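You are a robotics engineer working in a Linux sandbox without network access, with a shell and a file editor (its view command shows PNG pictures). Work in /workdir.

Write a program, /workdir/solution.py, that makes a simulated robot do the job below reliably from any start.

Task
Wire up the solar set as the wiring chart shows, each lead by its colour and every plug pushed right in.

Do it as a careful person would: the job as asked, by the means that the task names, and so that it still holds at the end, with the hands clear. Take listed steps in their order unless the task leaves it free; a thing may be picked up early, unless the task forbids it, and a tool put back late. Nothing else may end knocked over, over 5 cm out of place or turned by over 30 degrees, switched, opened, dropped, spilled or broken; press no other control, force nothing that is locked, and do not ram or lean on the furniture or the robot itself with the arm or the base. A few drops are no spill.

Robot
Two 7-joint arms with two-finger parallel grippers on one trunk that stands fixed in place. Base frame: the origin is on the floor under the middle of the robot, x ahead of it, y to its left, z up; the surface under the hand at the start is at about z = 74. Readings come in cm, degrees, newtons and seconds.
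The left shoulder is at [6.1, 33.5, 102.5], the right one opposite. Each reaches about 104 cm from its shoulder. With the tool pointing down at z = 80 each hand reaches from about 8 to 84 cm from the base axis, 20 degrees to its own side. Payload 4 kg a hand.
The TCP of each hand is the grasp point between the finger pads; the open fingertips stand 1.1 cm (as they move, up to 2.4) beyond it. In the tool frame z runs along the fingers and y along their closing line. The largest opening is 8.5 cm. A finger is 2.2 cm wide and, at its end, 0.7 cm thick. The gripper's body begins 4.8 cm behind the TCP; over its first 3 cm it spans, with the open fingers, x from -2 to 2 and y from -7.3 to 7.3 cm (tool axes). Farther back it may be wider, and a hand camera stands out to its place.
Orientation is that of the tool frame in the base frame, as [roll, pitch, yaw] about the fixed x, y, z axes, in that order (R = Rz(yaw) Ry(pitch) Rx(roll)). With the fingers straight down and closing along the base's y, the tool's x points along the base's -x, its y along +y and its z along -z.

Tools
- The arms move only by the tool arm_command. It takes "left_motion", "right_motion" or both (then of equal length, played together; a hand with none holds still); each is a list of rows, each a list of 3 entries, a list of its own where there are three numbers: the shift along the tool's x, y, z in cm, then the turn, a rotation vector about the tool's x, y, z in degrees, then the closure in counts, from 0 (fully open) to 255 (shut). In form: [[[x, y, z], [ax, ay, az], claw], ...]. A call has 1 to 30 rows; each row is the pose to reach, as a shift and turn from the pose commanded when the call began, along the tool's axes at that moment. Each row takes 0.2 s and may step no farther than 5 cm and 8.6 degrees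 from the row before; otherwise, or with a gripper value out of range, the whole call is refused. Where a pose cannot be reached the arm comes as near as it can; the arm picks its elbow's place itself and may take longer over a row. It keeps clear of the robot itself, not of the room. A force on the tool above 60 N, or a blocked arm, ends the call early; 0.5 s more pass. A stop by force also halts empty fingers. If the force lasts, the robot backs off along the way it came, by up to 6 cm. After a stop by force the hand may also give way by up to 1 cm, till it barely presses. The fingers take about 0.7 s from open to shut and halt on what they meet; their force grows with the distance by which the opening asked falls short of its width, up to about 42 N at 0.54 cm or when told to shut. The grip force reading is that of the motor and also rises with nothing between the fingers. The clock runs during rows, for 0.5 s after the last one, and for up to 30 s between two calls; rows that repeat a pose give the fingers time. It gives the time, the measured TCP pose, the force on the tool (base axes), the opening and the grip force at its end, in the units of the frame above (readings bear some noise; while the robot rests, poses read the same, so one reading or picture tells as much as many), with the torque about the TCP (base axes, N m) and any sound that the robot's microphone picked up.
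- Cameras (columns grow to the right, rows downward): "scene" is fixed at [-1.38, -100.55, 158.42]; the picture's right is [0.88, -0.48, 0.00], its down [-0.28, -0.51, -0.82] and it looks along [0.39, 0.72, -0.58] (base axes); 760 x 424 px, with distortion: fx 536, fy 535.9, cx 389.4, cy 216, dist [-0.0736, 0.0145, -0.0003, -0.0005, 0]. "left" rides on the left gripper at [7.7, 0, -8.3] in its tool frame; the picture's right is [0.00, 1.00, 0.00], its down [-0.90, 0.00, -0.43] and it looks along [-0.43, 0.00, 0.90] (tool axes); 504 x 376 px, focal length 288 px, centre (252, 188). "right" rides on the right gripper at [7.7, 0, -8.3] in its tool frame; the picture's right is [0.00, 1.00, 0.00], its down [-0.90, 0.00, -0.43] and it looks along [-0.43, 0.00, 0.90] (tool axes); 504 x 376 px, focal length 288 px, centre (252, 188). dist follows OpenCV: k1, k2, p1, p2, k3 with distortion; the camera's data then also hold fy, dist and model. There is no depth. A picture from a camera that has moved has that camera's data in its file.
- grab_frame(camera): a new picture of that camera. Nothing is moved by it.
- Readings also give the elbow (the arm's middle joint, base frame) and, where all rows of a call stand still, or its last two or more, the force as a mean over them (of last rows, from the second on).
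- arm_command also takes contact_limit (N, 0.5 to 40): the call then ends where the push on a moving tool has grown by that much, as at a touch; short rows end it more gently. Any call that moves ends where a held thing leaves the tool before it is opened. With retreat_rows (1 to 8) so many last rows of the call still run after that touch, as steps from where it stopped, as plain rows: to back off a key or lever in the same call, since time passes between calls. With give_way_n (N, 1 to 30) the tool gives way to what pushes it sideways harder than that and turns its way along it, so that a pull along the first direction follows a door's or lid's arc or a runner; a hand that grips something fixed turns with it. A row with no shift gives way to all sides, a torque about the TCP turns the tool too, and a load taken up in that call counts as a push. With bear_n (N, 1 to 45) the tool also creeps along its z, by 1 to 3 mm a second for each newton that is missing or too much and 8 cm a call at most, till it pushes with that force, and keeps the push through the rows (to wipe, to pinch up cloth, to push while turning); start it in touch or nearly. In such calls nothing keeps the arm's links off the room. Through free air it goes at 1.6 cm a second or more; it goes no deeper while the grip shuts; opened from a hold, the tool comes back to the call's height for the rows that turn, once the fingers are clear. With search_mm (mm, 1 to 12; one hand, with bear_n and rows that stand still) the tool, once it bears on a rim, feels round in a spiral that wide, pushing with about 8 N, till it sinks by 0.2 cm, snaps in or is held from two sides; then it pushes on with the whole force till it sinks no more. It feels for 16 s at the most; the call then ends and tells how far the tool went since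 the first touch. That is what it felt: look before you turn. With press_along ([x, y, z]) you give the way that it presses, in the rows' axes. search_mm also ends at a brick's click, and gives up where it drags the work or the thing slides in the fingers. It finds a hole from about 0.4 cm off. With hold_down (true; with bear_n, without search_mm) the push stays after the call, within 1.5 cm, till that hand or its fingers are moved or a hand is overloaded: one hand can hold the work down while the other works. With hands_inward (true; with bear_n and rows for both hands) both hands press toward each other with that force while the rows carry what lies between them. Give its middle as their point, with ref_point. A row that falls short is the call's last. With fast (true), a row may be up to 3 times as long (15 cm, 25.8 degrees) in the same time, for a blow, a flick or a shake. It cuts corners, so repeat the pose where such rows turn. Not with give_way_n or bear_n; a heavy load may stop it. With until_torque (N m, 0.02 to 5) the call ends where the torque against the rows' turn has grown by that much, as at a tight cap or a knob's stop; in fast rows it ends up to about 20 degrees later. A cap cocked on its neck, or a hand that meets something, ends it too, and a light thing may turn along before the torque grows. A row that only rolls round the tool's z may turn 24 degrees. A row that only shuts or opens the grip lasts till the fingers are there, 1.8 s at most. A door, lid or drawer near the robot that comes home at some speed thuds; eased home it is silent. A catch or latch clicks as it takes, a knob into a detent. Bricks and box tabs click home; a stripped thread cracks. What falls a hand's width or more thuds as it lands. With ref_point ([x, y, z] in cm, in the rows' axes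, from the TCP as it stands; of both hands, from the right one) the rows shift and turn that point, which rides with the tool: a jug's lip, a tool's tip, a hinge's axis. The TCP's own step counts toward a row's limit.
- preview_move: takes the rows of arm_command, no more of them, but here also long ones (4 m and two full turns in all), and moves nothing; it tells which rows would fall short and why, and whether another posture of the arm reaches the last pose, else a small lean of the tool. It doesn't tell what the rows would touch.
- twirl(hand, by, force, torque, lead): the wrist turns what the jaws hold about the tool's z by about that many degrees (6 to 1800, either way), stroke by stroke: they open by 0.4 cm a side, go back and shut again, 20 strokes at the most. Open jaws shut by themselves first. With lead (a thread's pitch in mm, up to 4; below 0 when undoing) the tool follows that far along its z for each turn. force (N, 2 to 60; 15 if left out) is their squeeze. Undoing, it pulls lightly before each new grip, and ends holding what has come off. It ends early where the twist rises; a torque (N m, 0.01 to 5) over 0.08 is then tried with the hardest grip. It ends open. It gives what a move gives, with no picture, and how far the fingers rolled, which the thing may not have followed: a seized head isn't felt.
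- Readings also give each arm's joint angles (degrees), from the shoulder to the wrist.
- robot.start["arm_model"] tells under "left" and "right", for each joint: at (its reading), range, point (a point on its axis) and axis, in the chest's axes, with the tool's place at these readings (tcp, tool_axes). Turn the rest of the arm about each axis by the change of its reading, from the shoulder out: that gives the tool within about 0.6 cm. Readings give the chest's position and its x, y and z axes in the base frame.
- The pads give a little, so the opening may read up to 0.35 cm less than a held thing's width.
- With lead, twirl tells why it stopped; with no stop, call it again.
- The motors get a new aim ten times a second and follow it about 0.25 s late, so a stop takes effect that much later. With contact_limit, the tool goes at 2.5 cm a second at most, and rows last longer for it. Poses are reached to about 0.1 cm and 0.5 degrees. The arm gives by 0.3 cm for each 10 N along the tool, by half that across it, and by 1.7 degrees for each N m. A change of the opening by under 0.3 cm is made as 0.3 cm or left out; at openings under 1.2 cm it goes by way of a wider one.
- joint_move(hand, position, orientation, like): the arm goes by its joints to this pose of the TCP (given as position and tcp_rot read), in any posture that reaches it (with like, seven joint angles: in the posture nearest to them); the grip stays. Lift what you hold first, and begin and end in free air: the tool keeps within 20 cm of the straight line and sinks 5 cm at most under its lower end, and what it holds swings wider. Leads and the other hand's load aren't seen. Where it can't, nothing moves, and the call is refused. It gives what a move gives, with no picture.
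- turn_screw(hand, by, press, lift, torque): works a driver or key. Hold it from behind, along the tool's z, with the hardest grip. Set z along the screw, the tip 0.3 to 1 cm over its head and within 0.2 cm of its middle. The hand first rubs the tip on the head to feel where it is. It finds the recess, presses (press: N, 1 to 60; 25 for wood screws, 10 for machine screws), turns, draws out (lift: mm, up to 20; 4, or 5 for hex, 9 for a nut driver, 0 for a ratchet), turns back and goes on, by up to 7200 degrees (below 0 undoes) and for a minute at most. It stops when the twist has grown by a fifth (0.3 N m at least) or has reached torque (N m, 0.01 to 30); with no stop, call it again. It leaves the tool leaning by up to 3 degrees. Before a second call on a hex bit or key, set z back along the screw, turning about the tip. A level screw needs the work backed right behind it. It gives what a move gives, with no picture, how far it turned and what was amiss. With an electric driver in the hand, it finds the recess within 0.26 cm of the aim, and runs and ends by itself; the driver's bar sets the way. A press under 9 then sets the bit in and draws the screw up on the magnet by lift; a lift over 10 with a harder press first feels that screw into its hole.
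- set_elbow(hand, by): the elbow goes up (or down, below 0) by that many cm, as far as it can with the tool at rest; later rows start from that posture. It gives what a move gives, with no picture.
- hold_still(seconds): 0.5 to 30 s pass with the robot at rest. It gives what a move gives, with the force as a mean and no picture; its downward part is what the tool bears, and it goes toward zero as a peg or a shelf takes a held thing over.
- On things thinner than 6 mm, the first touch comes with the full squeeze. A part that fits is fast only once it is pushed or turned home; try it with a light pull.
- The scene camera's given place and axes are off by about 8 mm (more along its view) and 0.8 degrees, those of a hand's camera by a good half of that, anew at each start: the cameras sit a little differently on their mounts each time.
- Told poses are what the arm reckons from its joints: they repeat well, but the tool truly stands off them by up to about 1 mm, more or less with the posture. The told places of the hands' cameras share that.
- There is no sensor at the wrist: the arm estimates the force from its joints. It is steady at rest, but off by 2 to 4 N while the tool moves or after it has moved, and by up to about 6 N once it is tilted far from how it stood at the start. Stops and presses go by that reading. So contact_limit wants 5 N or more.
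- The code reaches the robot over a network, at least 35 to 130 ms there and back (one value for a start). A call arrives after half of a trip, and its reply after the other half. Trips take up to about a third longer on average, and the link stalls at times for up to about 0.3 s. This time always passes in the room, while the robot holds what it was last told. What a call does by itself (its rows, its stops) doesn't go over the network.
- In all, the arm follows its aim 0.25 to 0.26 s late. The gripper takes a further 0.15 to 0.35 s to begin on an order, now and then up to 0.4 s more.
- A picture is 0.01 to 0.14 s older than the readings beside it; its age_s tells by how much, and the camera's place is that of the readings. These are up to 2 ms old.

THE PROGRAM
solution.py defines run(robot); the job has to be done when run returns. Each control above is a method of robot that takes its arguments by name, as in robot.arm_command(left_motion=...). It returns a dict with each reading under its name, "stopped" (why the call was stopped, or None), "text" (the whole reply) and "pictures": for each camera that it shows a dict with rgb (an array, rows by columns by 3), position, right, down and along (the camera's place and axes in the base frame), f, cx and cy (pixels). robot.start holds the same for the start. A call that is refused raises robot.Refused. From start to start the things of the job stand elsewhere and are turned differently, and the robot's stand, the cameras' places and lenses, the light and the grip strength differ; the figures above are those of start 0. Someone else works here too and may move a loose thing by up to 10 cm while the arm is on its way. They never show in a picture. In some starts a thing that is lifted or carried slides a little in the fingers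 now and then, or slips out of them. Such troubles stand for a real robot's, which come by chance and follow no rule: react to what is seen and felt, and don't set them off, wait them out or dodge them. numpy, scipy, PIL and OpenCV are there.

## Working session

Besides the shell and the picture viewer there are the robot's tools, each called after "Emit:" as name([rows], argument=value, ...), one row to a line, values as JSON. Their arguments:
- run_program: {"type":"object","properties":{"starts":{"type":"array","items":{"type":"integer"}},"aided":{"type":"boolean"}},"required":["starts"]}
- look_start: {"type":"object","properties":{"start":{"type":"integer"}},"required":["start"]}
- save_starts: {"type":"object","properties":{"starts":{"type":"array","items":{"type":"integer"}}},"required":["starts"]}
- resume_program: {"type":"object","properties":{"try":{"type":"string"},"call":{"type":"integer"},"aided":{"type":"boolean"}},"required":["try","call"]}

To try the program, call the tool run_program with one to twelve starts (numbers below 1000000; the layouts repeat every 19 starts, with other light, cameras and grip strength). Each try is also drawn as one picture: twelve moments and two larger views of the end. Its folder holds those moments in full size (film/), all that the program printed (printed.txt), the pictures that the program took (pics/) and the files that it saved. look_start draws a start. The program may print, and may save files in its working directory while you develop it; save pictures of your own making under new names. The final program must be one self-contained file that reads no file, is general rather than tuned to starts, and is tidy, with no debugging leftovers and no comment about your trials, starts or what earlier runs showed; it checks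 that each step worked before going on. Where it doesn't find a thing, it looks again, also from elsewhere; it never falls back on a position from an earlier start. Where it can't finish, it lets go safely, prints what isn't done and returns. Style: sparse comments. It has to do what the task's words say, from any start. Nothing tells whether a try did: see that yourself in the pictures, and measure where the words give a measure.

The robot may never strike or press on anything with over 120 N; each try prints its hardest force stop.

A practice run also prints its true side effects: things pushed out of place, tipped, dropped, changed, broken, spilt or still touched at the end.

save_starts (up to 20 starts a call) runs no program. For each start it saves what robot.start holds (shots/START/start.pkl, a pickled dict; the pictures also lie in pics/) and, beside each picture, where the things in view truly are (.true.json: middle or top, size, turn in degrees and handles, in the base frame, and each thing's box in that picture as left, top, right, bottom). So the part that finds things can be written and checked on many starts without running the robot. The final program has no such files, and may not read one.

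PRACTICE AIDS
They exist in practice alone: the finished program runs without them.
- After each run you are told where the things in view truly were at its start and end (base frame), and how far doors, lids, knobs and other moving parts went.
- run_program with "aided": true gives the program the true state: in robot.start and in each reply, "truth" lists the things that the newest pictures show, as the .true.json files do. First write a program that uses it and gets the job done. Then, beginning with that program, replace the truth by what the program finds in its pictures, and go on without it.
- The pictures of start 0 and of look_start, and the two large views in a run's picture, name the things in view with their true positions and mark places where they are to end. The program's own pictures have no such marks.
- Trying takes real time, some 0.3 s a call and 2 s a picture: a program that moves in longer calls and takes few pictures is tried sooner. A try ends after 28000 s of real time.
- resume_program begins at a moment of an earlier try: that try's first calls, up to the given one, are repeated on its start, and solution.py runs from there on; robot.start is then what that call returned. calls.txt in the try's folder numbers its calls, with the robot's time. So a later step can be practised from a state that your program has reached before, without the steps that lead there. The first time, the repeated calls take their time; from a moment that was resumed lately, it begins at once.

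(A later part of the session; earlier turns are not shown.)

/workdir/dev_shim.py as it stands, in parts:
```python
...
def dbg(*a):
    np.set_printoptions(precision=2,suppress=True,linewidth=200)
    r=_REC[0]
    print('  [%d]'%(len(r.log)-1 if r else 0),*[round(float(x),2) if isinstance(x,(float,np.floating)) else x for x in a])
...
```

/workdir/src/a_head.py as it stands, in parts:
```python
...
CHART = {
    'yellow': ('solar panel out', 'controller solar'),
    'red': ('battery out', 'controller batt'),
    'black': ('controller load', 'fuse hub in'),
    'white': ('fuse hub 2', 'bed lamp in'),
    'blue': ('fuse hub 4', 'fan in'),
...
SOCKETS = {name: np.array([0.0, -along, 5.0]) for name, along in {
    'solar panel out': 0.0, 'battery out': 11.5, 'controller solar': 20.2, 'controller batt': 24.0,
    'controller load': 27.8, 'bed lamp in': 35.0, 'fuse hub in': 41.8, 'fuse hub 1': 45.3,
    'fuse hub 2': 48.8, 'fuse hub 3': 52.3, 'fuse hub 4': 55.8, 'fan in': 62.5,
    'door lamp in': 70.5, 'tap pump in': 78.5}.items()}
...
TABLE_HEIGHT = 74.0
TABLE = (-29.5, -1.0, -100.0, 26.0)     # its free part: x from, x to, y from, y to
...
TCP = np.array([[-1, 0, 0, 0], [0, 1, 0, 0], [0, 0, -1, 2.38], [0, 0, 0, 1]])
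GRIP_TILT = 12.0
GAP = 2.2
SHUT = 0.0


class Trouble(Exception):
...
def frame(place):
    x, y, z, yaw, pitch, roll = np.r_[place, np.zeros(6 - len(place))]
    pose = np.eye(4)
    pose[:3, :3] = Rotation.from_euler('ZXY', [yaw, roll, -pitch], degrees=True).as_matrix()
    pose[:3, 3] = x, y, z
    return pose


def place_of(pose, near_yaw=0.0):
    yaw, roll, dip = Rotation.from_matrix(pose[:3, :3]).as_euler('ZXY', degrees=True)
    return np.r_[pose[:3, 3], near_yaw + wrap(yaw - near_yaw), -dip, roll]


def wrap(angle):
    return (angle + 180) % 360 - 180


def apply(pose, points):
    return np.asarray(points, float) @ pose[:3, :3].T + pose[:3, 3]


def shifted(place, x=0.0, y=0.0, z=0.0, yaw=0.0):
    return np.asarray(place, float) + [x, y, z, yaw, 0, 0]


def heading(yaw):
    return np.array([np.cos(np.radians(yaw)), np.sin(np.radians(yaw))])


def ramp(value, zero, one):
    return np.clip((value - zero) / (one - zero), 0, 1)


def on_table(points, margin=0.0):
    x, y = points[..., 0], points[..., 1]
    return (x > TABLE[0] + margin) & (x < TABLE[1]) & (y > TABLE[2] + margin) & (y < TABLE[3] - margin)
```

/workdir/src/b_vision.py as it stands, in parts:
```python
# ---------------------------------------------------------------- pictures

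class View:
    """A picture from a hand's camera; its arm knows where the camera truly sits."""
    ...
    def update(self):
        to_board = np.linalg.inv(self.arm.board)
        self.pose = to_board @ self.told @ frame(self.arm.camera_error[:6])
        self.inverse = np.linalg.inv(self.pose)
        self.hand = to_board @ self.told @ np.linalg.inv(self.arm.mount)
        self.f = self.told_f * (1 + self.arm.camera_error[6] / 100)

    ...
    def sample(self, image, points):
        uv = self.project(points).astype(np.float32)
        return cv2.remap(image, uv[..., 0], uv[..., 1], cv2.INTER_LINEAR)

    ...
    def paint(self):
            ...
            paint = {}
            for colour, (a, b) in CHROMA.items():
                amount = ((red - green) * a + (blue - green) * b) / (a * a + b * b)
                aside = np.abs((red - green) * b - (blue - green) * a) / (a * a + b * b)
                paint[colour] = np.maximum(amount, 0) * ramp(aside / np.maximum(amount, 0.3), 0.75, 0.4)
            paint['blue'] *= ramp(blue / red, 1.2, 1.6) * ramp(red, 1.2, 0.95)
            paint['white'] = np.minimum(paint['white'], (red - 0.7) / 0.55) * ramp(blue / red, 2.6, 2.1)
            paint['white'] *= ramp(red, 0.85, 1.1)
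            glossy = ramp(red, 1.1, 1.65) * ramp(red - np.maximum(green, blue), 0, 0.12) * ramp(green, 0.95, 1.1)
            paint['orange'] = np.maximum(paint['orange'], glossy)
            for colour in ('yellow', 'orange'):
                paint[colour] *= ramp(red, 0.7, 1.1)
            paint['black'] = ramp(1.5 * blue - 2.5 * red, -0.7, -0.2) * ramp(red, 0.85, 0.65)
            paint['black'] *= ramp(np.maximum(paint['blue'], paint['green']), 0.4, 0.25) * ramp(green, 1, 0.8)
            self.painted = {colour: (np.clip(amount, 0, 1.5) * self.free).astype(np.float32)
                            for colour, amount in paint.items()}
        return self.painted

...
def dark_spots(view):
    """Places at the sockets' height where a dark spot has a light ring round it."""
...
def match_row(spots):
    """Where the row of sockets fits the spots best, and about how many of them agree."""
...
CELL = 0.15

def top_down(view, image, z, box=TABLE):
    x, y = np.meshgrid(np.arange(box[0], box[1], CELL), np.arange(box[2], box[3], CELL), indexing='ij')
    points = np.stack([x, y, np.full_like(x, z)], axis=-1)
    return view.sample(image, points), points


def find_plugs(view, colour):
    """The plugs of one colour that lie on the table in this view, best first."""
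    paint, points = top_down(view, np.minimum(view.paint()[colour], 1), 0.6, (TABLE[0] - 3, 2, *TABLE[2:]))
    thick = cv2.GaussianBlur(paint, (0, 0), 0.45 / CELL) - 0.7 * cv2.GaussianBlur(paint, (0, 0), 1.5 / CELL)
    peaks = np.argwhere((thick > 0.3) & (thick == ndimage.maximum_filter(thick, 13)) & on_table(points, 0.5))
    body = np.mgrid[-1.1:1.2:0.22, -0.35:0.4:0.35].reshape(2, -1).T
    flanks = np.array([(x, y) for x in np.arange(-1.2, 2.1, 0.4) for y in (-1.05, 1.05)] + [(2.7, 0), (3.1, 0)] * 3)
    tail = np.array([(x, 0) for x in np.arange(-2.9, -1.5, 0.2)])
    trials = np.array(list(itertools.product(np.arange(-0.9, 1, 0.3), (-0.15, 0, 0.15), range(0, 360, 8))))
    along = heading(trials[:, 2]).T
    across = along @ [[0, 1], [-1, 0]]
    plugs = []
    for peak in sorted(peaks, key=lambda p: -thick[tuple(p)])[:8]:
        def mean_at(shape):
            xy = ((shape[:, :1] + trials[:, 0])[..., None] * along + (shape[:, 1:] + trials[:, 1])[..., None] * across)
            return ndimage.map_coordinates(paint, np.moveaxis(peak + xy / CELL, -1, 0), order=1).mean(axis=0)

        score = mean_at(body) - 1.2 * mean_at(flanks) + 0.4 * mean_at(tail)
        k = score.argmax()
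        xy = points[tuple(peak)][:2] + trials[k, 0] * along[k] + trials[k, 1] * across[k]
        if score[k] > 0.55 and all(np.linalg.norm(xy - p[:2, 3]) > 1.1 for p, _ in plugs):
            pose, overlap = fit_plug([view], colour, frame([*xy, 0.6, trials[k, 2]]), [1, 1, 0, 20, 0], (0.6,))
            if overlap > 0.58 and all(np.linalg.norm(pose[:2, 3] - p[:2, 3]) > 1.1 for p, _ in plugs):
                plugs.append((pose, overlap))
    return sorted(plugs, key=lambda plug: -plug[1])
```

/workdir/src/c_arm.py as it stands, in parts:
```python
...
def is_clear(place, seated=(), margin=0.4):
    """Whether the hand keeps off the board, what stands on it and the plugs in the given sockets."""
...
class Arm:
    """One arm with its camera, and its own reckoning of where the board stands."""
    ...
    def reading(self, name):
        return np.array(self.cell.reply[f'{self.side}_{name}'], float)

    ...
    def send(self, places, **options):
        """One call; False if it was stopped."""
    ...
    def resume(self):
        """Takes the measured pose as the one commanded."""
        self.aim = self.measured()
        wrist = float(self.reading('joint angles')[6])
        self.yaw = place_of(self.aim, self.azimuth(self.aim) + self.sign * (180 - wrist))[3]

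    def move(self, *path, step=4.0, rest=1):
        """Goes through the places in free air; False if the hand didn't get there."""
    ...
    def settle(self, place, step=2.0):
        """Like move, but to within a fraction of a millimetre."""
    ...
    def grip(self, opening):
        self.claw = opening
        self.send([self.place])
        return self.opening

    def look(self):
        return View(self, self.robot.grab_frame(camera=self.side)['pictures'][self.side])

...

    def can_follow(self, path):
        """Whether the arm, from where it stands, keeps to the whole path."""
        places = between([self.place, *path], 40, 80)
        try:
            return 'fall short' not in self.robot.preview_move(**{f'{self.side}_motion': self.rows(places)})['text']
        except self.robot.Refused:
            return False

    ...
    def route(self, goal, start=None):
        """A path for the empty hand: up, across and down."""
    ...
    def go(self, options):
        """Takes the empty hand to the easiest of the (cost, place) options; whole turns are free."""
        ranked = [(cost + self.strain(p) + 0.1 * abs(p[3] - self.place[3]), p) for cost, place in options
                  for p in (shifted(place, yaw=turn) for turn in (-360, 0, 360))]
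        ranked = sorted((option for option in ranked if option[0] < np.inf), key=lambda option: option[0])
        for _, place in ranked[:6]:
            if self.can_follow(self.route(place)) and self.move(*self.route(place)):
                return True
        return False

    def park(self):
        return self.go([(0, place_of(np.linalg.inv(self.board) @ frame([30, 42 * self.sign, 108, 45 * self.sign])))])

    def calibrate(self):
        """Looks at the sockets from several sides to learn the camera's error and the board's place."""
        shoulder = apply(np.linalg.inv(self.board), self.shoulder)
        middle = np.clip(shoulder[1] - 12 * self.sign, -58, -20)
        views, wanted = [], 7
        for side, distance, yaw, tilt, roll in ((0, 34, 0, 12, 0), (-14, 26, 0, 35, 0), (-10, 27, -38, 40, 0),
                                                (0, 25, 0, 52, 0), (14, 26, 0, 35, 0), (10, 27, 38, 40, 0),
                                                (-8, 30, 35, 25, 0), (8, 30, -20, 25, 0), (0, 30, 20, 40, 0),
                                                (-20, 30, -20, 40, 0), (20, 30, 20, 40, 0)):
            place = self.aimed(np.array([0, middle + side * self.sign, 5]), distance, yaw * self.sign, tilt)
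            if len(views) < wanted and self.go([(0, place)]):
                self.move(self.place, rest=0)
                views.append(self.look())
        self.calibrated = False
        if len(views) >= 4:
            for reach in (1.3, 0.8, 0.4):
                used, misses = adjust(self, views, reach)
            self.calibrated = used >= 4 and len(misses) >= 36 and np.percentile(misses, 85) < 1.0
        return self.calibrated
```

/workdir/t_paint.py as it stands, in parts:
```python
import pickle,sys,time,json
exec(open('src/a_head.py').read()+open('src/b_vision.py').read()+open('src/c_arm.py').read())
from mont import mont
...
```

View /workdir/view/b.png

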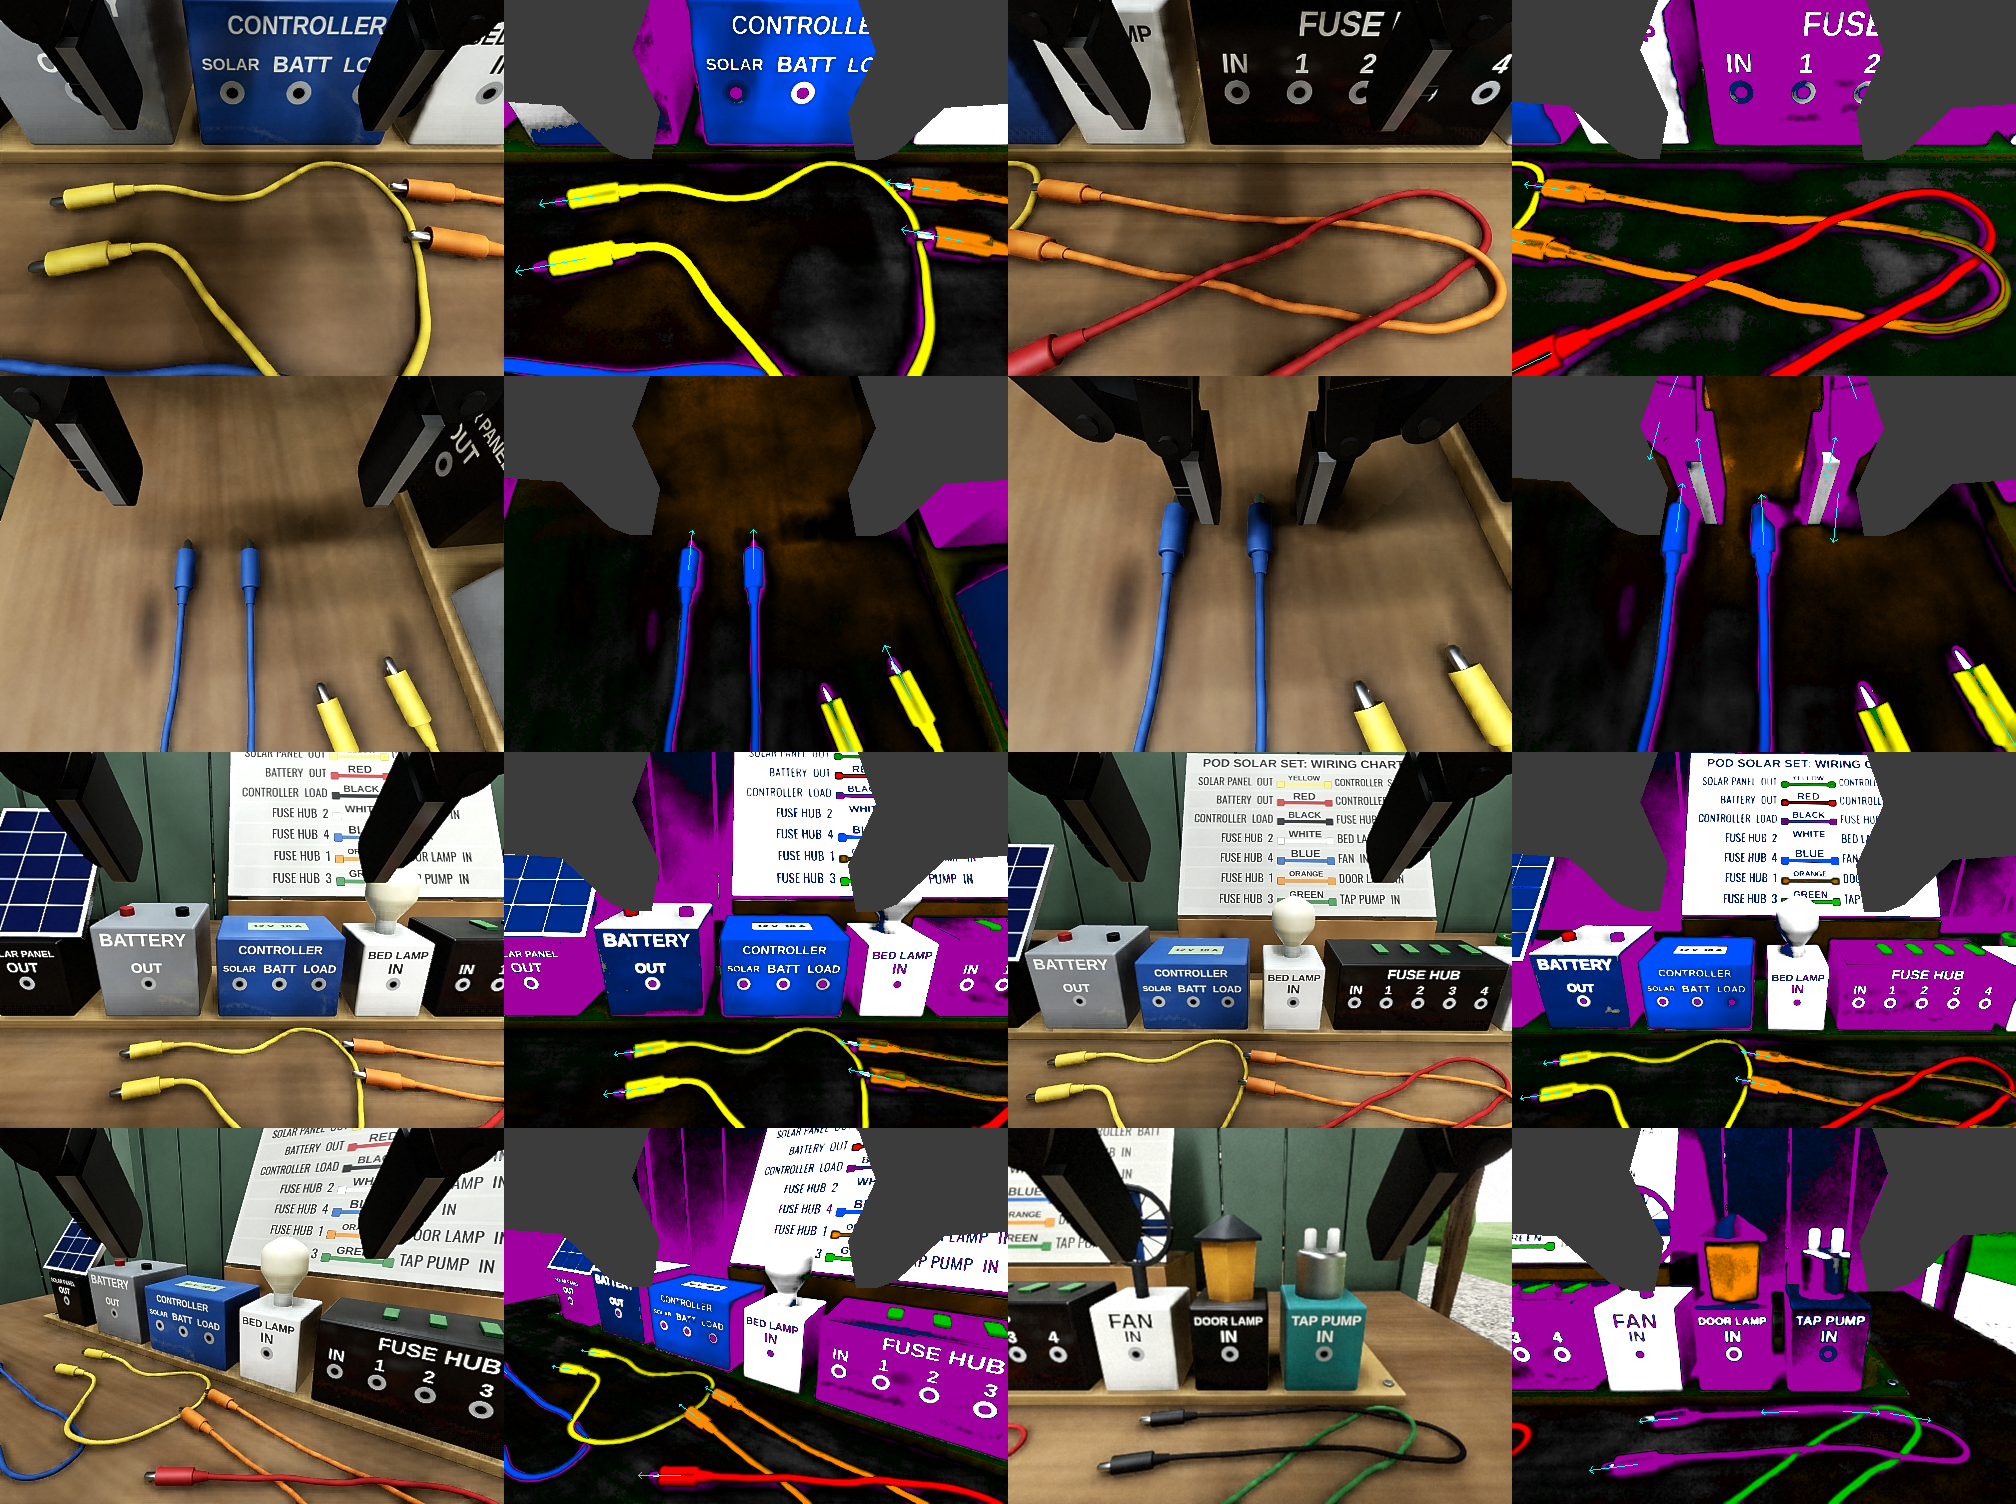

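```bash
cd /workdir && python3 - <<'EOF'
s=open('src/b_vision.py').read()
s=s.replace("""            glossy = ramp(red, 1.1, 1.65) * ramp(red - np.maximum(green, blue), 0, 0.12) * ramp(green, 0.95, 1.1)
            paint['orange'] = np.maximum(paint['orange'], glossy)
            for colour in ('yellow', 'orange'):
                paint[colour] *= ramp(red, 0.7, 1.1)
""","""            paint['green'] *= ramp(red, 1.25, 1.05)
            gloss = {'orange': ramp(red, 1.1, 1.65) * ramp(red - np.maximum(green, blue), 0, 0.12) * ramp(green, 0.95, 1.1),
                     'yellow': ramp(red, 1.1, 1.6) * ramp(green - np.maximum(red, blue), 0, 0.15)}
            for colour in gloss:
                paint[colour] = np.maximum(paint[colour] * ramp(red, 0.7, 1.1), gloss[colour])
""")
s=s.replace("""            paint['black'] = ramp(1.5 * blue - 2.5 * red, -0.7, -0.2) * ramp(red, 0.85, 0.65)
            paint['black'] *= ramp(np.maximum(paint['blue'], paint['green']), 0.4, 0.25) * ramp(green, 1, 0.8)
""","""            coloured = ndimage.maximum_filter(np.max([paint[c] for c in ('blue', 'green', 'red')], axis=0), 7)
            paint['black'] = ramp(1.5 * blue - 2.5 * red, -0.7, -0.2) * ramp(red, 0.85, 0.65) * ramp(coloured, 0.45, 0.3)
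""")
open('src/b_vision.py','w').write(s)

s=open('src/a_head.py').read()
s=s.replace("""GRIP_TILT = 12.0
GAP = 2.2
SHUT = 0.0
""","""STIFFNESS = np.array([1600, 1600, 1600, 1600, 400, 400, 400])      # of the joints, in N m per radian
GAP, SHUT = 2.2, 0.0
HANGING = 42.0
""")
open('src/a_head.py','w').write(s)

s=open('src/c_arm.py').read()
s=s.replace("""    def can_follow(self, path):""","""    def turns(self, place):
        \"\"\"The ways in which the wrist can take a place, as (strain, place).\"\"\"
        options = [(self.strain(p), p) for p in (shifted(place, yaw=turn) for turn in (-360, 0, 360))]
        return [option for option in options if option[0] < np.inf]

    def lead(self, place):
        \"\"\"How far the command must be ahead of a place for each newton of push towards the boxes.\"\"\"
        pose = np.linalg.inv(self.board) @ frame(self.robot.start['chest position'])
        axes, levers = [], []
        for at, now, point, axis in zip(self.model['at'], self.reading('joint angles'), self.model['point'],
                                        np.array(self.model['axis'])):
            axes.append(pose[:3, :3] @ axis)
            levers.append(np.cross(axes[-1], place[:3] - apply(pose, point)))
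            turn = np.eye(4)
            turn[:3, :3] = Rotation.from_rotvec(axis * (now - at), degrees=True).as_matrix()
            turn[:3, 3] = point - apply(turn, point)
            pose = pose @ turn
        bends = np.array(levers)[:, 0] / 100 / STIFFNESS
        x, y, z = np.degrees(bends @ axes)
        return np.r_[bends @ levers, z, -y, x]

    def can_follow(self, path):""")
s=s.replace("""        ranked = [(cost + self.strain(p) + 0.1 * abs(p[3] - self.place[3]), p) for cost, place in options
                  for p in (shifted(place, yaw=turn) for turn in (-360, 0, 360))]
        ranked = sorted((option for option in ranked if option[0] < np.inf), key=lambda option: option[0])
        for _, place in ranked[:6]:""","""        ranked = [(cost + strain + 0.1 * abs(p[3] - self.place[3]), p) for cost, place in options
                  for strain, p in self.turns(place)]
        for _, place in sorted(ranked, key=first)[:6]:""")
s=s.replace("""            self.calibrated = used""","""            dbg('calibrated', self.side, len(views), used, len(misses), np.percentile(misses, [50, 85, 100]), place_of(self.board)[:4], self.camera_error)
            self.calibrated = used""")
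open('src/c_arm.py','w').write(s)
s=open('src/a_head.py').read()
s=s.replace("def wrap(angle):","def first(option):\n    return option[0]\n\n\ndef wrap(angle):")
open('src/a_head.py','w').write(s)
EOF
cat > src/d_job.py <<'EOF'
# ---------------------------------------------------------------- the job

GRASP = frame([-0.38, 0, -0.31, 0, 12])     # the hand, seen from the plug that it takes
STAND_OFF = -14.0
CARRY_HEIGHT = 7.5


def seat(name, roll=0.0):
    """The pose of a plug that is home in its socket."""
    return frame([*(SOCKETS[name] - [1.35, 0, 0]), 0, 0, roll])


def carry_path(grasp, spot, goal):
    """From a grasp to above the goal. With a spot, the whole lead is lifted and its far end laid there."""
    up, end = (np.r_[p[:2], CARRY_HEIGHT, p[3:]] for p in (grasp, goal))
    out, end = (np.r_[min(p[0], STAND_OFF), p[1:]] for p in (up, end))
    if spot is None:
        return [up, out, end]
    top = np.r_[spot + 4 * heading(goal[3]), HANGING + 2, goal[3], 35, 0]
    run = np.linalg.norm(end[:2] - top[:2])
    return [up, np.r_[out[:2], HANGING - 8, out[3], 25, 0], top, shifted(top, z=-3),
            np.r_[end[:2], max(HANGING - 1 - run, CARRY_HEIGHT), end[3:]], end]


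class Cell:
    def __init__(self, robot):
        self.robot, self.reply = robot, robot.start
        self.arms = [Arm(self, side) for side in ('left', 'right')]
        self.active = None
        self.seated = []
        self.grid = level_grid(0.3)
        self.map = {colour: np.zeros(self.grid.shape[:2], np.float32) for colour in CHART}

    def find_board(self):
        views = [View(arm, self.robot.start['pictures'][arm.side]) for arm in self.arms]
        spots = [dark_spots(view) for view in views]
        votes, place = match_row(np.concatenate(spots))
        for (yaw, tilt), arm in itertools.product(((0, 25), (-40, 25), (40, 25), (0, 45)), self.arms):
            if votes < 7.5 and arm.move(np.r_[arm.place[:2], max(arm.place[2], 32), yaw, tilt, 0], rest=2):
                spots.append(dark_spots(arm.look()))
                votes, place = max((votes, place), match_row(spots[-1]), match_row(np.concatenate(spots[-2:])), key=first)
        dbg('board', votes, place)
        if votes < 5.5:
            raise Trouble('the solar set was not found')
        for view in views:
            view.arm.board = frame(place + [0, 0, TABLE_HEIGHT, 0])
            view.update()
            self.note(view)

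    def use(self, arm):
        if arm is not self.active:
            for other in self.arms:
                if other is not arm:
                    other.park()
            self.active = arm
        if not arm.calibrated and not arm.calibrate():
            raise Trouble(f'the {arm.side} camera could not be set right')

    def note(self, view):
        paint = view.paint()
        seen = view.sample(view.table.astype(np.float32), self.grid) > 0.99
        for colour in CHART:
            self.map[colour][seen] = view.sample(paint[colour], self.grid)[seen]

    def overview(self, y):
        """A picture of the table's whole depth round y."""
        places = [(0.5 * abs(side) + 0.3 * abs(yaw) + tilt, np.r_[np.array([-14, y + side]) - back * heading(yaw), 25, yaw, tilt, 0])
                  for side in (0, -8, 8, -16, 16) for yaw in (0, -30, 30) for tilt, back in ((0, 4), (15, 11))]

        def effort(arm):
            return min((cost + strain for cost, p in places for strain, _ in arm.turns(p)), default=999) + 12 * (arm is not self.active)

        for arm in sorted(self.arms, key=effort):
            self.use(arm)
            if arm.go(places):
                view = arm.look()
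                self.note(view)
                return view
        raise Trouble('no arm can look there')

    def find(self, colour):
        """The loose plugs of a lead, looked for where it was last seen and then all over the table."""
        cells = self.grid[self.map[colour] * on_table(self.grid, 2) > 0.5]
        likely = [np.median(cells[:, 1])] if len(cells) > 50 else []
        for y in likely + [-40, -10, -70, 10, -90]:
            plugs = [(pose, overlap) for pose, overlap in find_plugs(self.overview(y), colour)
                     if not any(pose[0, 3] > -5 and abs(pose[1, 3] - SOCKETS[name][1]) < 3 and name in self.seated
                                for name in CHART[colour])]
            dbg('find', colour, y, [(place_of(p)[[0, 1, 3]], round(o, 2)) for p, o in plugs[:4]])
            if plugs and plugs[0][1] > 0.66:
                return [plug for plug in plugs[:3] if plug[1] > plugs[0][1] - 0.12]
        raise Trouble(f'no loose {colour} plug was seen')

    def read(self, image, points):
        index = (np.asarray(points)[..., :2] - self.grid[0, 0, :2]) / CELL
        return ndimage.map_coordinates(image, np.moveaxis(index.reshape(-1, 2), -1, 0), order=1, mode='nearest')

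    def clutter(self, colour):
        return np.max([self.map[c] for c in CHART if c != colour], axis=0) * on_table(self.grid, 1)

    def hindrance(self, colour, plug):
        """How much lies where the fingers would come down, from 0 to 1."""
        points = np.mgrid[-1.7:0.95:0.15, -2:2.05:0.15, 0:1].reshape(3, -1).T
        cover = self.read(self.clutter(colour), apply(plug, points))
        cover = np.maximum(cover, self.read(self.map[colour], apply(plug, points)) * (np.abs(points[:, 1]) > 1.2))
        return min(1.0, 8 * np.mean(cover > 0.5))

    def socket_options(self, arm, name):
        return [(strain + 1.5 * abs(roll), place) for roll in (0, -12, 12, -24, 24)
                for strain, place in arm.turns(place_of(seat(name, roll) @ GRASP)) if is_clear(place, set(self.seated) - {name}, 0.2)]

    def plans(self, colour, plugs):
        """Ways to take a plug to a socket, or else to a better place on the table; the easiest first."""
        empty = [name for name in CHART[colour] if name not in self.seated]
        anchor = [SOCKETS[name][:2] for name in CHART[colour] if name in self.seated]
        sockets = {(arm, name): self.socket_options(arm, name) for arm in self.arms for name in empty}
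        room = ndimage.distance_transform_edt(self.clutter(colour) < 0.5) * CELL

        def crowding(xy, yaw, wanted):
            return 15 * max(0, wanted - self.read(room, [xy, xy - 1.5 * heading(yaw)]).min())

        def outlook(xy, yaw, names):
            grasp = place_of(frame([*xy, 0.6, yaw]) @ GRASP)
            return min((strain + cost + 0.1 * abs(place[3] - end[3]) for arm in self.arms for strain, place in arm.turns(grasp)
                        for name in names for cost, end in sockets[arm, name]), default=150)

        def spots(goal, names):
            foot = np.r_[min(goal[0], STAND_OFF), goal[1]] - 4 * heading(goal[3])
            options = []
            for x, side in itertools.product((-12, -15, -18, -21, -24), (-26, -22, -18, -14, 14, 18, 22, 26)):
                xy = np.array([x, goal[1] + side])
                yaw = np.degrees(np.arctan2(*(xy - foot)[::-1]))
                if on_table(xy, 5):
                    options.append((crowding(xy, yaw, 5) + 0.5 * outlook(xy, yaw, names) + abs(x + 18) + 0.5 * abs(abs(side) - 19), xy))
            return sorted(options, key=first)[:6]

        rests = [(100 + crowding(xy, yaw, 4) + outlook(xy, yaw, empty), place_of(frame([*xy, 0.68, yaw]) @ GRASP))
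                 for xy in np.mgrid[-22:-13:4.0, -84:16:4.0].reshape(2, -1).T for yaw in (-90, 0, 90)
                 if all(np.linalg.norm(xy - end) < 30 for end in anchor)]
        plans = []
        for arm in self.arms:
            goals = [(cost, place, name) for name in empty for cost, place in sorted(sockets[arm, name], key=first)[:4]]
            goals += sorted([(cost + strain, place, None) for cost, rest in rests for strain, place in arm.turns(rest)], key=first)[:3]
            grasps = [(strain + 80 * self.hindrance(colour, plug) + 100 * (plugs[0][1] - overlap), place, plug)
                      for plug, overlap in plugs for strain, place in arm.turns(place_of(plug @ GRASP)) if is_clear(place)]
            for cost, goal, name in goals if grasps else []:
                for trouble, spot in [(0, None)] if anchor else spots(goal, set(empty) - {name}):
                    for strain, grasp, plug in grasps:
                        path = carry_path(grasp, spot, goal)
                        total = cost + trouble + strain + 0.1 * abs(goal[3] - grasp[3]) + 20 * (arm is not self.active)
                        plans.append((total + max(map(arm.strain, path)), arm, plug, grasp, spot, goal, name))
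        return sorted((plan for plan in plans if plan[0] < np.inf), key=first)

    def pick(self, arm, colour, plug, grasp):
        """Takes a plug by its body; gives the hand's pose as seen from the plug."""
        arm.claw = GAP
        for _ in range(3):
            if not arm.move(*arm.route(shifted(grasp, z=5)), rest=2):
                raise Trouble('the hand did not get to the plug')
            view = arm.look()
            near = [(np.linalg.norm(pose[:2, 3] - plug[:2, 3]), pose, overlap) for pose, overlap in find_plugs(view, colour) if overlap > 0.66]
            if not near or min(near, key=first)[0] > 2.5:
                self.note(view)
                raise Trouble('the plug is not where it was')
            distance, plug, overlap = min(near, key=first)
            grasp = place_of(plug @ GRASP, grasp[3])
            dbg('hover', place_of(plug), distance, overlap)
            if distance < 1.0 and abs(grasp[3] - arm.place[3]) < 12:
                break
        if not is_clear(grasp):
            raise Trouble('the plug lies too near the boxes')
        arm.settle(shifted(grasp, z=2.2))
        arm.look()
        arm.settle(grasp)
        arm.look()
        opening = arm.grip(SHUT)
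        hold = place_of(np.linalg.inv(plug) @ frame(arm.actual))
        dbg('gripped', opening, arm.reading('finger_force'), hold, arm.force())
        arm.look()
        if not 1.0 < opening < 1.35:
            self.let_go(arm)
            raise Trouble('the fingers missed the plug')
        return frame(hold * [1, 0, 1, 0, 1, 0])

    def let_go(self, arm):
        arm.resume()
        arm.move(arm.place)
        arm.grip(GAP)
        arm.move(shifted(arm.place, x=-1, z=5))

    def push(self, arm, home, forces, depth):
        """Pushes along the socket, ever harder, till the plug snaps in; gives that and the depth reached."""
        lead = arm.lead(home)
        for force in forces:
            aim = shifted(home, x=depth) + force * lead
            arm.send([(arm.place + aim) / 2, aim, aim, aim])
            miss = arm.actual - home
            dbg('push', force, miss, arm.force(), 'snap' in self.reply['text'], arm.opening)
            if 'snap' in self.reply['text']:
                return True, miss[0]
            if self.reply['stopped'] or miss[0] > 0.4 or (force > 12 and miss[0] < -0.75):
                break
            depth = miss[0] + 0.12
        return False, miss[0]

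    def insert(self, arm, name, hold, goal):
        home = place_of(seat(name, goal[5]) @ hold, goal[3])
        arm.settle(shifted(home, x=-10, z=2), step=3)
        arm.look()
        arm.settle(shifted(home, x=-6))
        arm.look()
        arm.settle(shifted(home, x=-1.7))
        arm.look()
        snapped, depth = self.push(arm, home, (7, 13, 18, 23, 28), -0.65)
        if not snapped and depth < -0.7:
            arm.move(shifted(home, x=-8))
            arm.move(np.r_[STAND_OFF, home[1], 0.4, home[3:5], 0])
            self.let_go(arm)
            raise Trouble('the plug missed its socket')
        self.let_go(arm)
        arm.look()
        self.seated.append(name)

    def advance(self, colour):
        """Takes one plug of a lead to its socket, or to where it can be taken from next."""
        for cost, arm, plug, grasp, spot, goal, name in self.plans(colour, self.find(colour))[:12]:
            if arm.can_follow(arm.route(shifted(grasp, z=5)) + [grasp] + carry_path(grasp, spot, goal) + [shifted(goal, x=1)]):
                break
            dbg('cannot', arm.side, grasp, spot, goal, name)
        else:
            raise Trouble(f'no {colour} plug can be taken')
        dbg('plan', cost, arm.side, grasp, spot, goal, name)
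        self.use(arm)
        hold = self.pick(arm, colour, plug, grasp)
        path = carry_path(arm.place, spot, goal)
        if spot is not None:
            arm.move(*path[:3], rest=4)
            self.robot.grab_frame(camera='scene')
            arm.look()
            path = path[3:]
        arm.move(*path, step=3)
        dbg('carried', arm.opening, arm.force(), self.reply['t'])
        if name:
            self.insert(arm, name, hold, goal)
        else:
            arm.settle(goal)
            self.let_go(arm)

    def wire(self):
        self.find_board()
        for colour in ORDER:
            for _ in range(6):
                if set(CHART[colour]) <= set(self.seated):
                    break
                try:
                    self.advance(colour)
                except Trouble as trouble:
                    dbg('TROUBLE', trouble)


ORDER = ['yellow', 'orange', 'black', 'red', 'green', 'white', 'blue']


def run(robot):
    cell = Cell(robot)
    cell.wire()
    for arm in cell.arms:
        arm.park()
EOF
python3 - <<'EOF'
s=open('/workdir/src/b_vision.py').read()
a=s.index("def top_down("); b=s.index("def find_plugs")
s=s[:a]+'''def level_grid(z):
    """Points over the table and a little beyond it."""
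    return np.moveaxis(np.mgrid[TABLE[0] - 3:2:CELL, TABLE[2]:TABLE[3]:CELL, z:z + 1], 0, -1)[:, :, 0]


'''+s[b:]
s=s.replace("    paint, points = top_down(view, np.minimum(view.paint()[colour], 1), 0.6, (TABLE[0] - 3, 2, *TABLE[2:]))\n","    points = level_grid(0.6)\n    paint = view.sample(np.minimum(view.paint()[colour], 1), points)\n")
open('/workdir/src/b_vision.py','w').write(s)
EOF
cat > build.sh <<'EOF'
#!/bin/bash
cd /workdir
cat src/a_head.py src/b_vision.py src/c_arm.py src/d_job.py dev_shim.py > solution.py
[ -n "$1" ] && echo "$1" >> solution.py
python3 -m py_compile solution.py && wc -l solution.py
EOF
chmod +x build.sh; ./build.sh "ORDER=ORDER[:2]"
python3 -c "
import pickle; s=pickle.load(open('shots/0/start.pkl','rb')); print(s['arm_model']['left']); print(s.keys())"
cat > t_dry.py <<'EOF'
import pickle,sys,time
exec(open('solution.py').read())
class R:
    Refused=KeyError
for k in map(int,sys.argv[1:]):
    r=R(); r.start=pickle.load(open(f'shots/{k}/start.pkl','rb'))
    Arm.move=lambda *a,**k: False
    c=Cell(r); views=[View(a,r.start['pictures'][a.side]) for a in c.arms]; c.find_board()
    for v in views: v.update()
    for col in CHART:
        pl=max([find_plugs(v,col) for v in views],key=lambda p:sum(o for _,o in p[:2]))[:2]
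        if not pl: continue
        t=time.time(); P=c.plans(col,pl)
        dbg(k,col,len(P),time.time()-t,*([P[0][0],P[0][1].side,P[0][3][[0,1,3]],P[0][4],P[0][5][[0,1,3,5]],P[0][6]] if P else [[place_of(p)[[0,1,3]] for p,_ in pl]]))
EOF
python3 t_dry.py 0 1 3
```

```text
891 solution.py
{'at': [8.12, 18.96, -29.28, 74.92, 9.17, 88.44, 143.61], 'range': [[-175.0, 175.0], [-126.0, 126.0], [-175.0, 175.0], [2.0, 145.0], [-175.0, 175.0], [-117.0, 117.0], [-175.0, 175.0]], 'point': [[6.0, 33.0, -12.84], [6.08, 33.53, 0.0], [12.93, 33.2, 19.9], [19.33, 31.72, 39.9], [35.75, 18.88, 39.42], [44.27, 12.59, 39.13], [44.26, 12.59, 22.39]], 'axis': [[0.0, 0.0, -1.0], [0.1412, 0.99, 0.0], [0.3216, -0.0459, 0.9458], [0.5811, 0.7982, -0.1589], [0.8055, -0.5919, -0.0275], [0.5921, 0.8058, 0.0004], [0.0001, 0.0005, -1.0]], 'slides': [False, False, False, False, False, False, False], 'tcp': [44.26, 12.59, 8.18], 'tool_axes': [[-1.0, -0.0015, -0.0001], [-0.0015, 1.0, 0.0005], [0.0001, 0.0005, -1.0]]}
dict_keys(['stopped', 'text', 't', 'left_position', 'left_tcp_rot', 'left_contact_force', 'left_wrist_torque', 'left_opening', 'left_finger_force', 'left_joint angles', 'left_elbow', 'right_position', 'right_tcp_rot', 'right_contact_force', 'right_wrist_torque', 'right_opening', 'right_finger_force', 'right_joint angles', 'right_elbow', 'chest position', 'chest axes', 'pictures', 'arm_model'])
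  [0] board 9.37 [62.69 31.15  0.   -1.  ]
  [0] 0 yellow 57 0.72 54.3 left [ -8.18 -13.59 104.36] [-24.   -2.2] [ -1.73 -20.2    0.     0.  ] controller solar
  [0] 0 red 34 0.82 98.87 right [ -12.98  -34.33 -241.16] [-24. -10.] [ -1.73 -24.     0.     0.  ] controller batt
  [0] 0 black 0 0.25 [array([ -7.16, -65.04, 101.52]), array([ -2.41, -66.13, 101.39])]
  [0] 0 white 150 0.84 51.51 right [ -21.42  -27.56 -243.06] [-18. -53.] [ -1.73 -35.     0.     0.  ] bed lamp in
  [0] 0 blue 88 0.74 98.48 right [ -16.59   -3.85 -273.41] [-18.   -80.37] [  -1.73  -62.37 -360.     24.  ] fan in
  [0] 0 orange 56 0.72 50.79 right [  -7.95  -31.43 -282.09] [-18.   -88.44] [  -1.73  -70.44 -360.     12.  ] door lamp in
  [0] 0 green 132 0.52 39.5 right [ -16.61  -68.13 -235.01] [-18.  -92.5] [  -1.73  -78.5  -360.      0.  ] tap pump in
  [0] board 9.86 [73.39 30.87  0.   -2.  ]
  [0] 1 yellow 60 0.51 74.32 left [-9.89 -0.83 89.11] [-18.   -2.2] [ -1.73 -20.2    0.     0.  ] controller solar
  [0] 1 red 26 0.79 163.35 right [ -13.76  -29.7  -268.9 ] [-12. -34.] [-22.38 -56.     0.     0.  ] None
  [0] 1 black 42 0.51 145.14 right [  -9.4   -57.69 -269.61] [-18.  -23.8] [ -1.73 -41.8    0.     0.  ] fuse hub in
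  [0] 1 white 136 0.79 59.18 right [ -25.33  -30.06 -264.21] [-24. -53.] [ -1.73 -35.     0.     0.  ] bed lamp in
  [0] 1 blue 200 0.72 71.83 right [ -22.69  -11.69 -292.06] [-18.   -80.37] [  -1.73  -62.37 -360.     24.  ] fan in
  [0] 1 orange 63 0.52 94.2 right [ -11.08  -42.86 -269.4 ] [-18.   -88.44] [  -1.73  -70.44 -360.     12.  ] door lamp in
  [0] 1 green 132 0.52 39.67 right [ -16.75  -59.16 -233.27] [-18.  -92.5] [  -1.73  -78.5  -360.      0.  ] tap pump in
  [0] board 8.25 [ 87.43 -22.     0.   -46.  ]
  [0] 3 yellow 0 0.25 [array([ -6.86, -19.47,  80.16]), array([  -8.89,  -24.62, -128.18])]
  [0] 3 red 62 0.54 86.19 right [ -17.12  -37.38 -254.35] [-21. -50.] [ -1.73 -24.     0.     0.  ] controller batt
  [0] 3 black 0 0.25 [array([ -6.88, -58.85,  91.89]), array([ -2.7 , -58.84,  91.77])]
  [0] 3 white 132 0.58 125.95 right [ -23.79  -26.86 -240.4 ] [-21.  -62.8] [ -1.73 -48.8    0.     0.  ] fuse hub 2
  [0] 3 blue 69 0.64 69.92 right [ -15.58   -9.74 -270.8 ] [-18.   -80.37] [  -1.73  -62.37 -360.     24.  ] fan in
  [0] 3 orange 57 0.51 53.27 right [  -9.61  -36.92 -268.25] [-18.   -88.44] [  -1.73  -70.44 -360.     12.  ] door lamp in
  [0] 3 green 122 0.51 36.54 right [ -15.07  -57.79 -264.61] [-18.  -92.5] [  -1.73  -78.5  -360.      0.  ] tap pump in
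```

```bash
cd /workdir && python3 - <<'EOF'
s=open('src/d_job.py').read()
s=s.replace('''GRASP = frame([-0.38, 0, -0.31, 0, 12])     # the hand, seen from the plug that it takes
STAND_OFF''','''STAND_OFF''')
s=s.replace('''def seat(name''','''def grasp_of(plug, roll=0.0, near_yaw=0.0):
    """The hand's place to take a plug's body, a little behind its middle, just clear of the table."""
    return place_of(plug @ frame([0, 0, 0, 0, 0, roll]) @ frame([-0.38, 0, 0.025 * abs(roll) - 0.31, 0, 12]), near_yaw)


def clear_grasps(plug):
    """The most upright grasp that keeps off the boxes, if any, in a list."""
    return [grasp for grasp in (grasp_of(plug, roll) for roll in (0, 3, -3, 6, -6, 9, -9)) if is_clear(grasp, margin=0.3)][:1]


def seat(name''')
s=s.replace("place_of(seat(name, roll) @ GRASP)","grasp_of(seat(name, roll))")
s=s.replace("place_of(frame([*xy, 0.6, yaw]) @ GRASP)","grasp_of(frame([*xy, 0.6, yaw]))")
s=s.replace("place_of(frame([*xy, 0.68, yaw]) @ GRASP)","grasp_of(frame([*xy, 0.68, yaw]))")
s=s.replace("""[(strain + 80 * self.hindrance(colour, plug) + 100 * (plugs[0][1] - overlap), place, plug)
                      for plug, overlap in plugs for strain, place in arm.turns(place_of(plug @ GRASP)) if is_clear(place)]""",
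"""[(strain + 80 * self.hindrance(colour, plug) + 100 * (plugs[0][1] - overlap) + 2 * abs(grasp[5]), place, plug)
                      for plug, overlap in plugs for grasp in clear_grasps(plug) for strain, place in arm.turns(grasp)]""")
s=s.replace("""            grasp = place_of(plug @ GRASP, grasp[3])
""","""            if not clear_grasps(plug):
                raise Trouble('the plug lies too near the boxes')
            grasp = place_of(frame(clear_grasps(plug)[0]), grasp[3])
""")
s=s.replace("""        if not is_clear(grasp):
            raise Trouble('the plug lies too near the boxes')
""","")
s=s.replace("np.linalg.inv(plug) @ frame(arm.actual)","np.linalg.inv(plug @ frame([0, 0, 0, 0, 0, grasp[5]])) @ frame(arm.actual)")
open('src/d_job.py','w').write(s)
EOF
./build.sh "ORDER=ORDER[:2]"; python3 t_dry.py 0 | head -4
```

```text
900 solution.py
  [0] board 9.37 [62.69 31.15  0.   -1.  ]
  [0] 0 yellow 57 0.77 54.3 left [ -8.18 -13.59 104.36] [-24.   -2.2] [ -1.73 -20.2    0.     0.  ] controller solar
  [0] 0 red 34 0.89 98.87 right [ -12.98  -34.33 -241.16] [-24. -10.] [ -1.73 -24.     0.     0.  ] controller batt
  [0] 0 black 52 0.58 62.85 right [  -7.07  -65.41 -258.48] [-18.  -59.8] [ -1.73 -41.8    0.     0.  ] fuse hub in
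```

Emit:
run_program(starts=[0], aided=true)

```text
start 0: the program ran to its end; ended at 135 s after 185 calls; force stops 0; side effects: none; picture: runs/008_start0/film.png
truly, at the start (base frame, cm): yellow lead middle [55.1, 7.5, 74.3]; yellow plug middle [53.9, 17.8, 74.6], turned 19.0 degrees; yellow plug middle [58.0, 18.8, 74.6], turned -170.0 degrees; red lead middle [53.1, -15.4, 74.5]; red plug middle [45.4, -4.7, 74.6], turned 27.0 degrees; red plug middle [49.4, -3.3, 74.6], turned 14.0 degrees; black lead middle [57.6, -46.8, 74.5]; black plug middle [54.7, -33.7, 74.6], turned -170.0 degrees; black plug middle [59.2, -34.6, 74.6], turned -172.0 degrees; white lead middle [43.1, -8.6, 74.2]; white plug middle [36.7, 2.4, 74.6], turned -164.0 degrees; white plug middle [40.5, 4.2, 74.6], turned 35.0 degrees; blue lead middle [47.0, 14.5, 74.3]; blue plug middle [46.0, 27.5, 74.6], turned 168.0 degrees; blue plug middle [50.1, 27.1, 74.6], turned 98.0 degrees; orange lead middle [54.3, -13.3, 74.3]
truly, at the end (base frame, cm): yellow lead middle [52.0, 22.9, 77.5]; yellow plug middle [60.4, 10.8, 79.0], turned -97.0 degrees; red lead middle [53.1, -15.4, 74.5]; red plug middle [45.4, -4.7, 74.6], turned 27.0 degrees; red plug middle [49.4, -3.3, 74.6], turned 10.0 degrees; black lead middle [57.6, -46.8, 74.5]; black plug middle [54.7, -33.7, 74.6], turned -170.0 degrees; black plug middle [59.2, -34.6, 74.6], turned -172.0 degrees; white lead middle [43.1, -8.6, 74.2]; white plug middle [36.7, 2.4, 74.6], turned -164.0 degrees; white plug middle [40.5, 4.2, 74.6], turned 35.0 degrees; blue lead middle [46.8, 14.6, 74.2]; blue plug middle [50.1, 27.1, 74.6], turned -4.0 degrees; orange lead middle [54.3, -13.3, 74.3]; orange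 plug middle [54.7, -0.5, 74.6], turned -10.0 degrees; orange plug middle [58.3, -0.8, 74.6], turned -8.0 degrees
-31.96    0.29 -281.31   12.      0.  ] [-15.  -88.5] [  -1.73  -70.5     4.69 -360.     12.      0.  ] door lamp in
  [165] cannot right [  -7.19  -31.96    0.29 -281.31   12.      0.  ] [-21.  -88.5] [  -1.73  -70.5     4.69 -360.     12.      0.  ] door lamp in
  [166] cannot right [  -7.19  -31.96    0.29 -281.31   12.      0.  ] [-15.  -92.5] [  -1.73  -70.5     4.69 -360.     12.      0.  ] door lamp in
  [166] TROUBLE no orange plug can be taken
  [169] find orange -36.85 [(array([ -7.14, -31.52,  78.68]), np.float64(0.83)), (array([ -4.07, -34.84,  78.62]), np.float64(0.63)), (array([  -8.45,  -37.22, -105.09]), np.float64(0.59))]
  [170] cannot right [  -7.21  -31.89    0.29 -281.32   12.      0.  ] [-18.   -88.44] [  -1.73  -70.44    4.7  -360.     12.     12.  ] door lamp in
  [171] cannot right [  -7.21  -31.89    0.29 -281.32   12.      0.  ] [-18.   -92.44] [  -1.73  -70.44    4.7  -360.     12.     12.  ] door lamp in
  [172] cannot right [  -7.21  -31.89    0.29 -281.32   12.      0.  ] [-18.   -84.44] [  -1.73  -70.44    4.7  -360.     12.     12.  ] door lamp in
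  [173] cannot right [  -7.21  -31.89    0.29 -281.32   12.      0.  ] [-15.   -88.44] [  -1.73  -70.44    4.7  -360.     12.     12.  ] door lamp in
  [174] cannot right [  -7.21  -31.89    0.29 -281.32   12.      0.  ] [-21.   -88.44] [  -1.73  -70.44    4.7  -360.     12.     12.  ] door lamp in
  [175] cannot right [  -7.21  -31.89    0.29 -281.32   12.      0.  ] [-15.   -92.44] [  -1.73  -70.44    4.7  -360.     12.     12.  ] door lamp in
  [176] cannot right [  -7.21  -31.89    0.29 -281.32   12.      0.  ] [-18.  -88.5] [  -1.73  -70.5     4.69 -360.     12.      0.  ] door lamp in
  [177] cannot right [  -7.21  -31.89    0.29 -281.32   12.      0.  ] [-18.  -92.5] [  -1.73  -70.5     4.69 -360.     12.      0.  ] door lamp in
  [178] cannot right [  -7.21  -31.89    0.29 -281.32   12.      0.  ] [-18.  -84.5] [  -1.73  -70.5     4.69 -360.     12.      0.  ] door lamp in
  [179] cannot right [  -7.21  -31.89    0.29 -281.32   12.      0.  ] [-15.  -88.5] [  -1.73  -70.5     4.69 -360.     12.      0.  ] door lamp in
  [180] cannot right [  -7.21  -31.89    0.29 -281.32   12.      0.  ] [-21.  -88.5] [  -1.73  -70.5     4.69 -360.     12.      0.  ] door lamp in
  [181] cannot right [  -7.21  -31.89    0.29 -281.32   12.      0.  ] [-15.  -92.5] [  -1.73  -70.5     4.69 -360.     12.      0.  ] door lamp in
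  [181] TROUBLE no orange plug can be taken
wall 321 s, cpu 10 s
```

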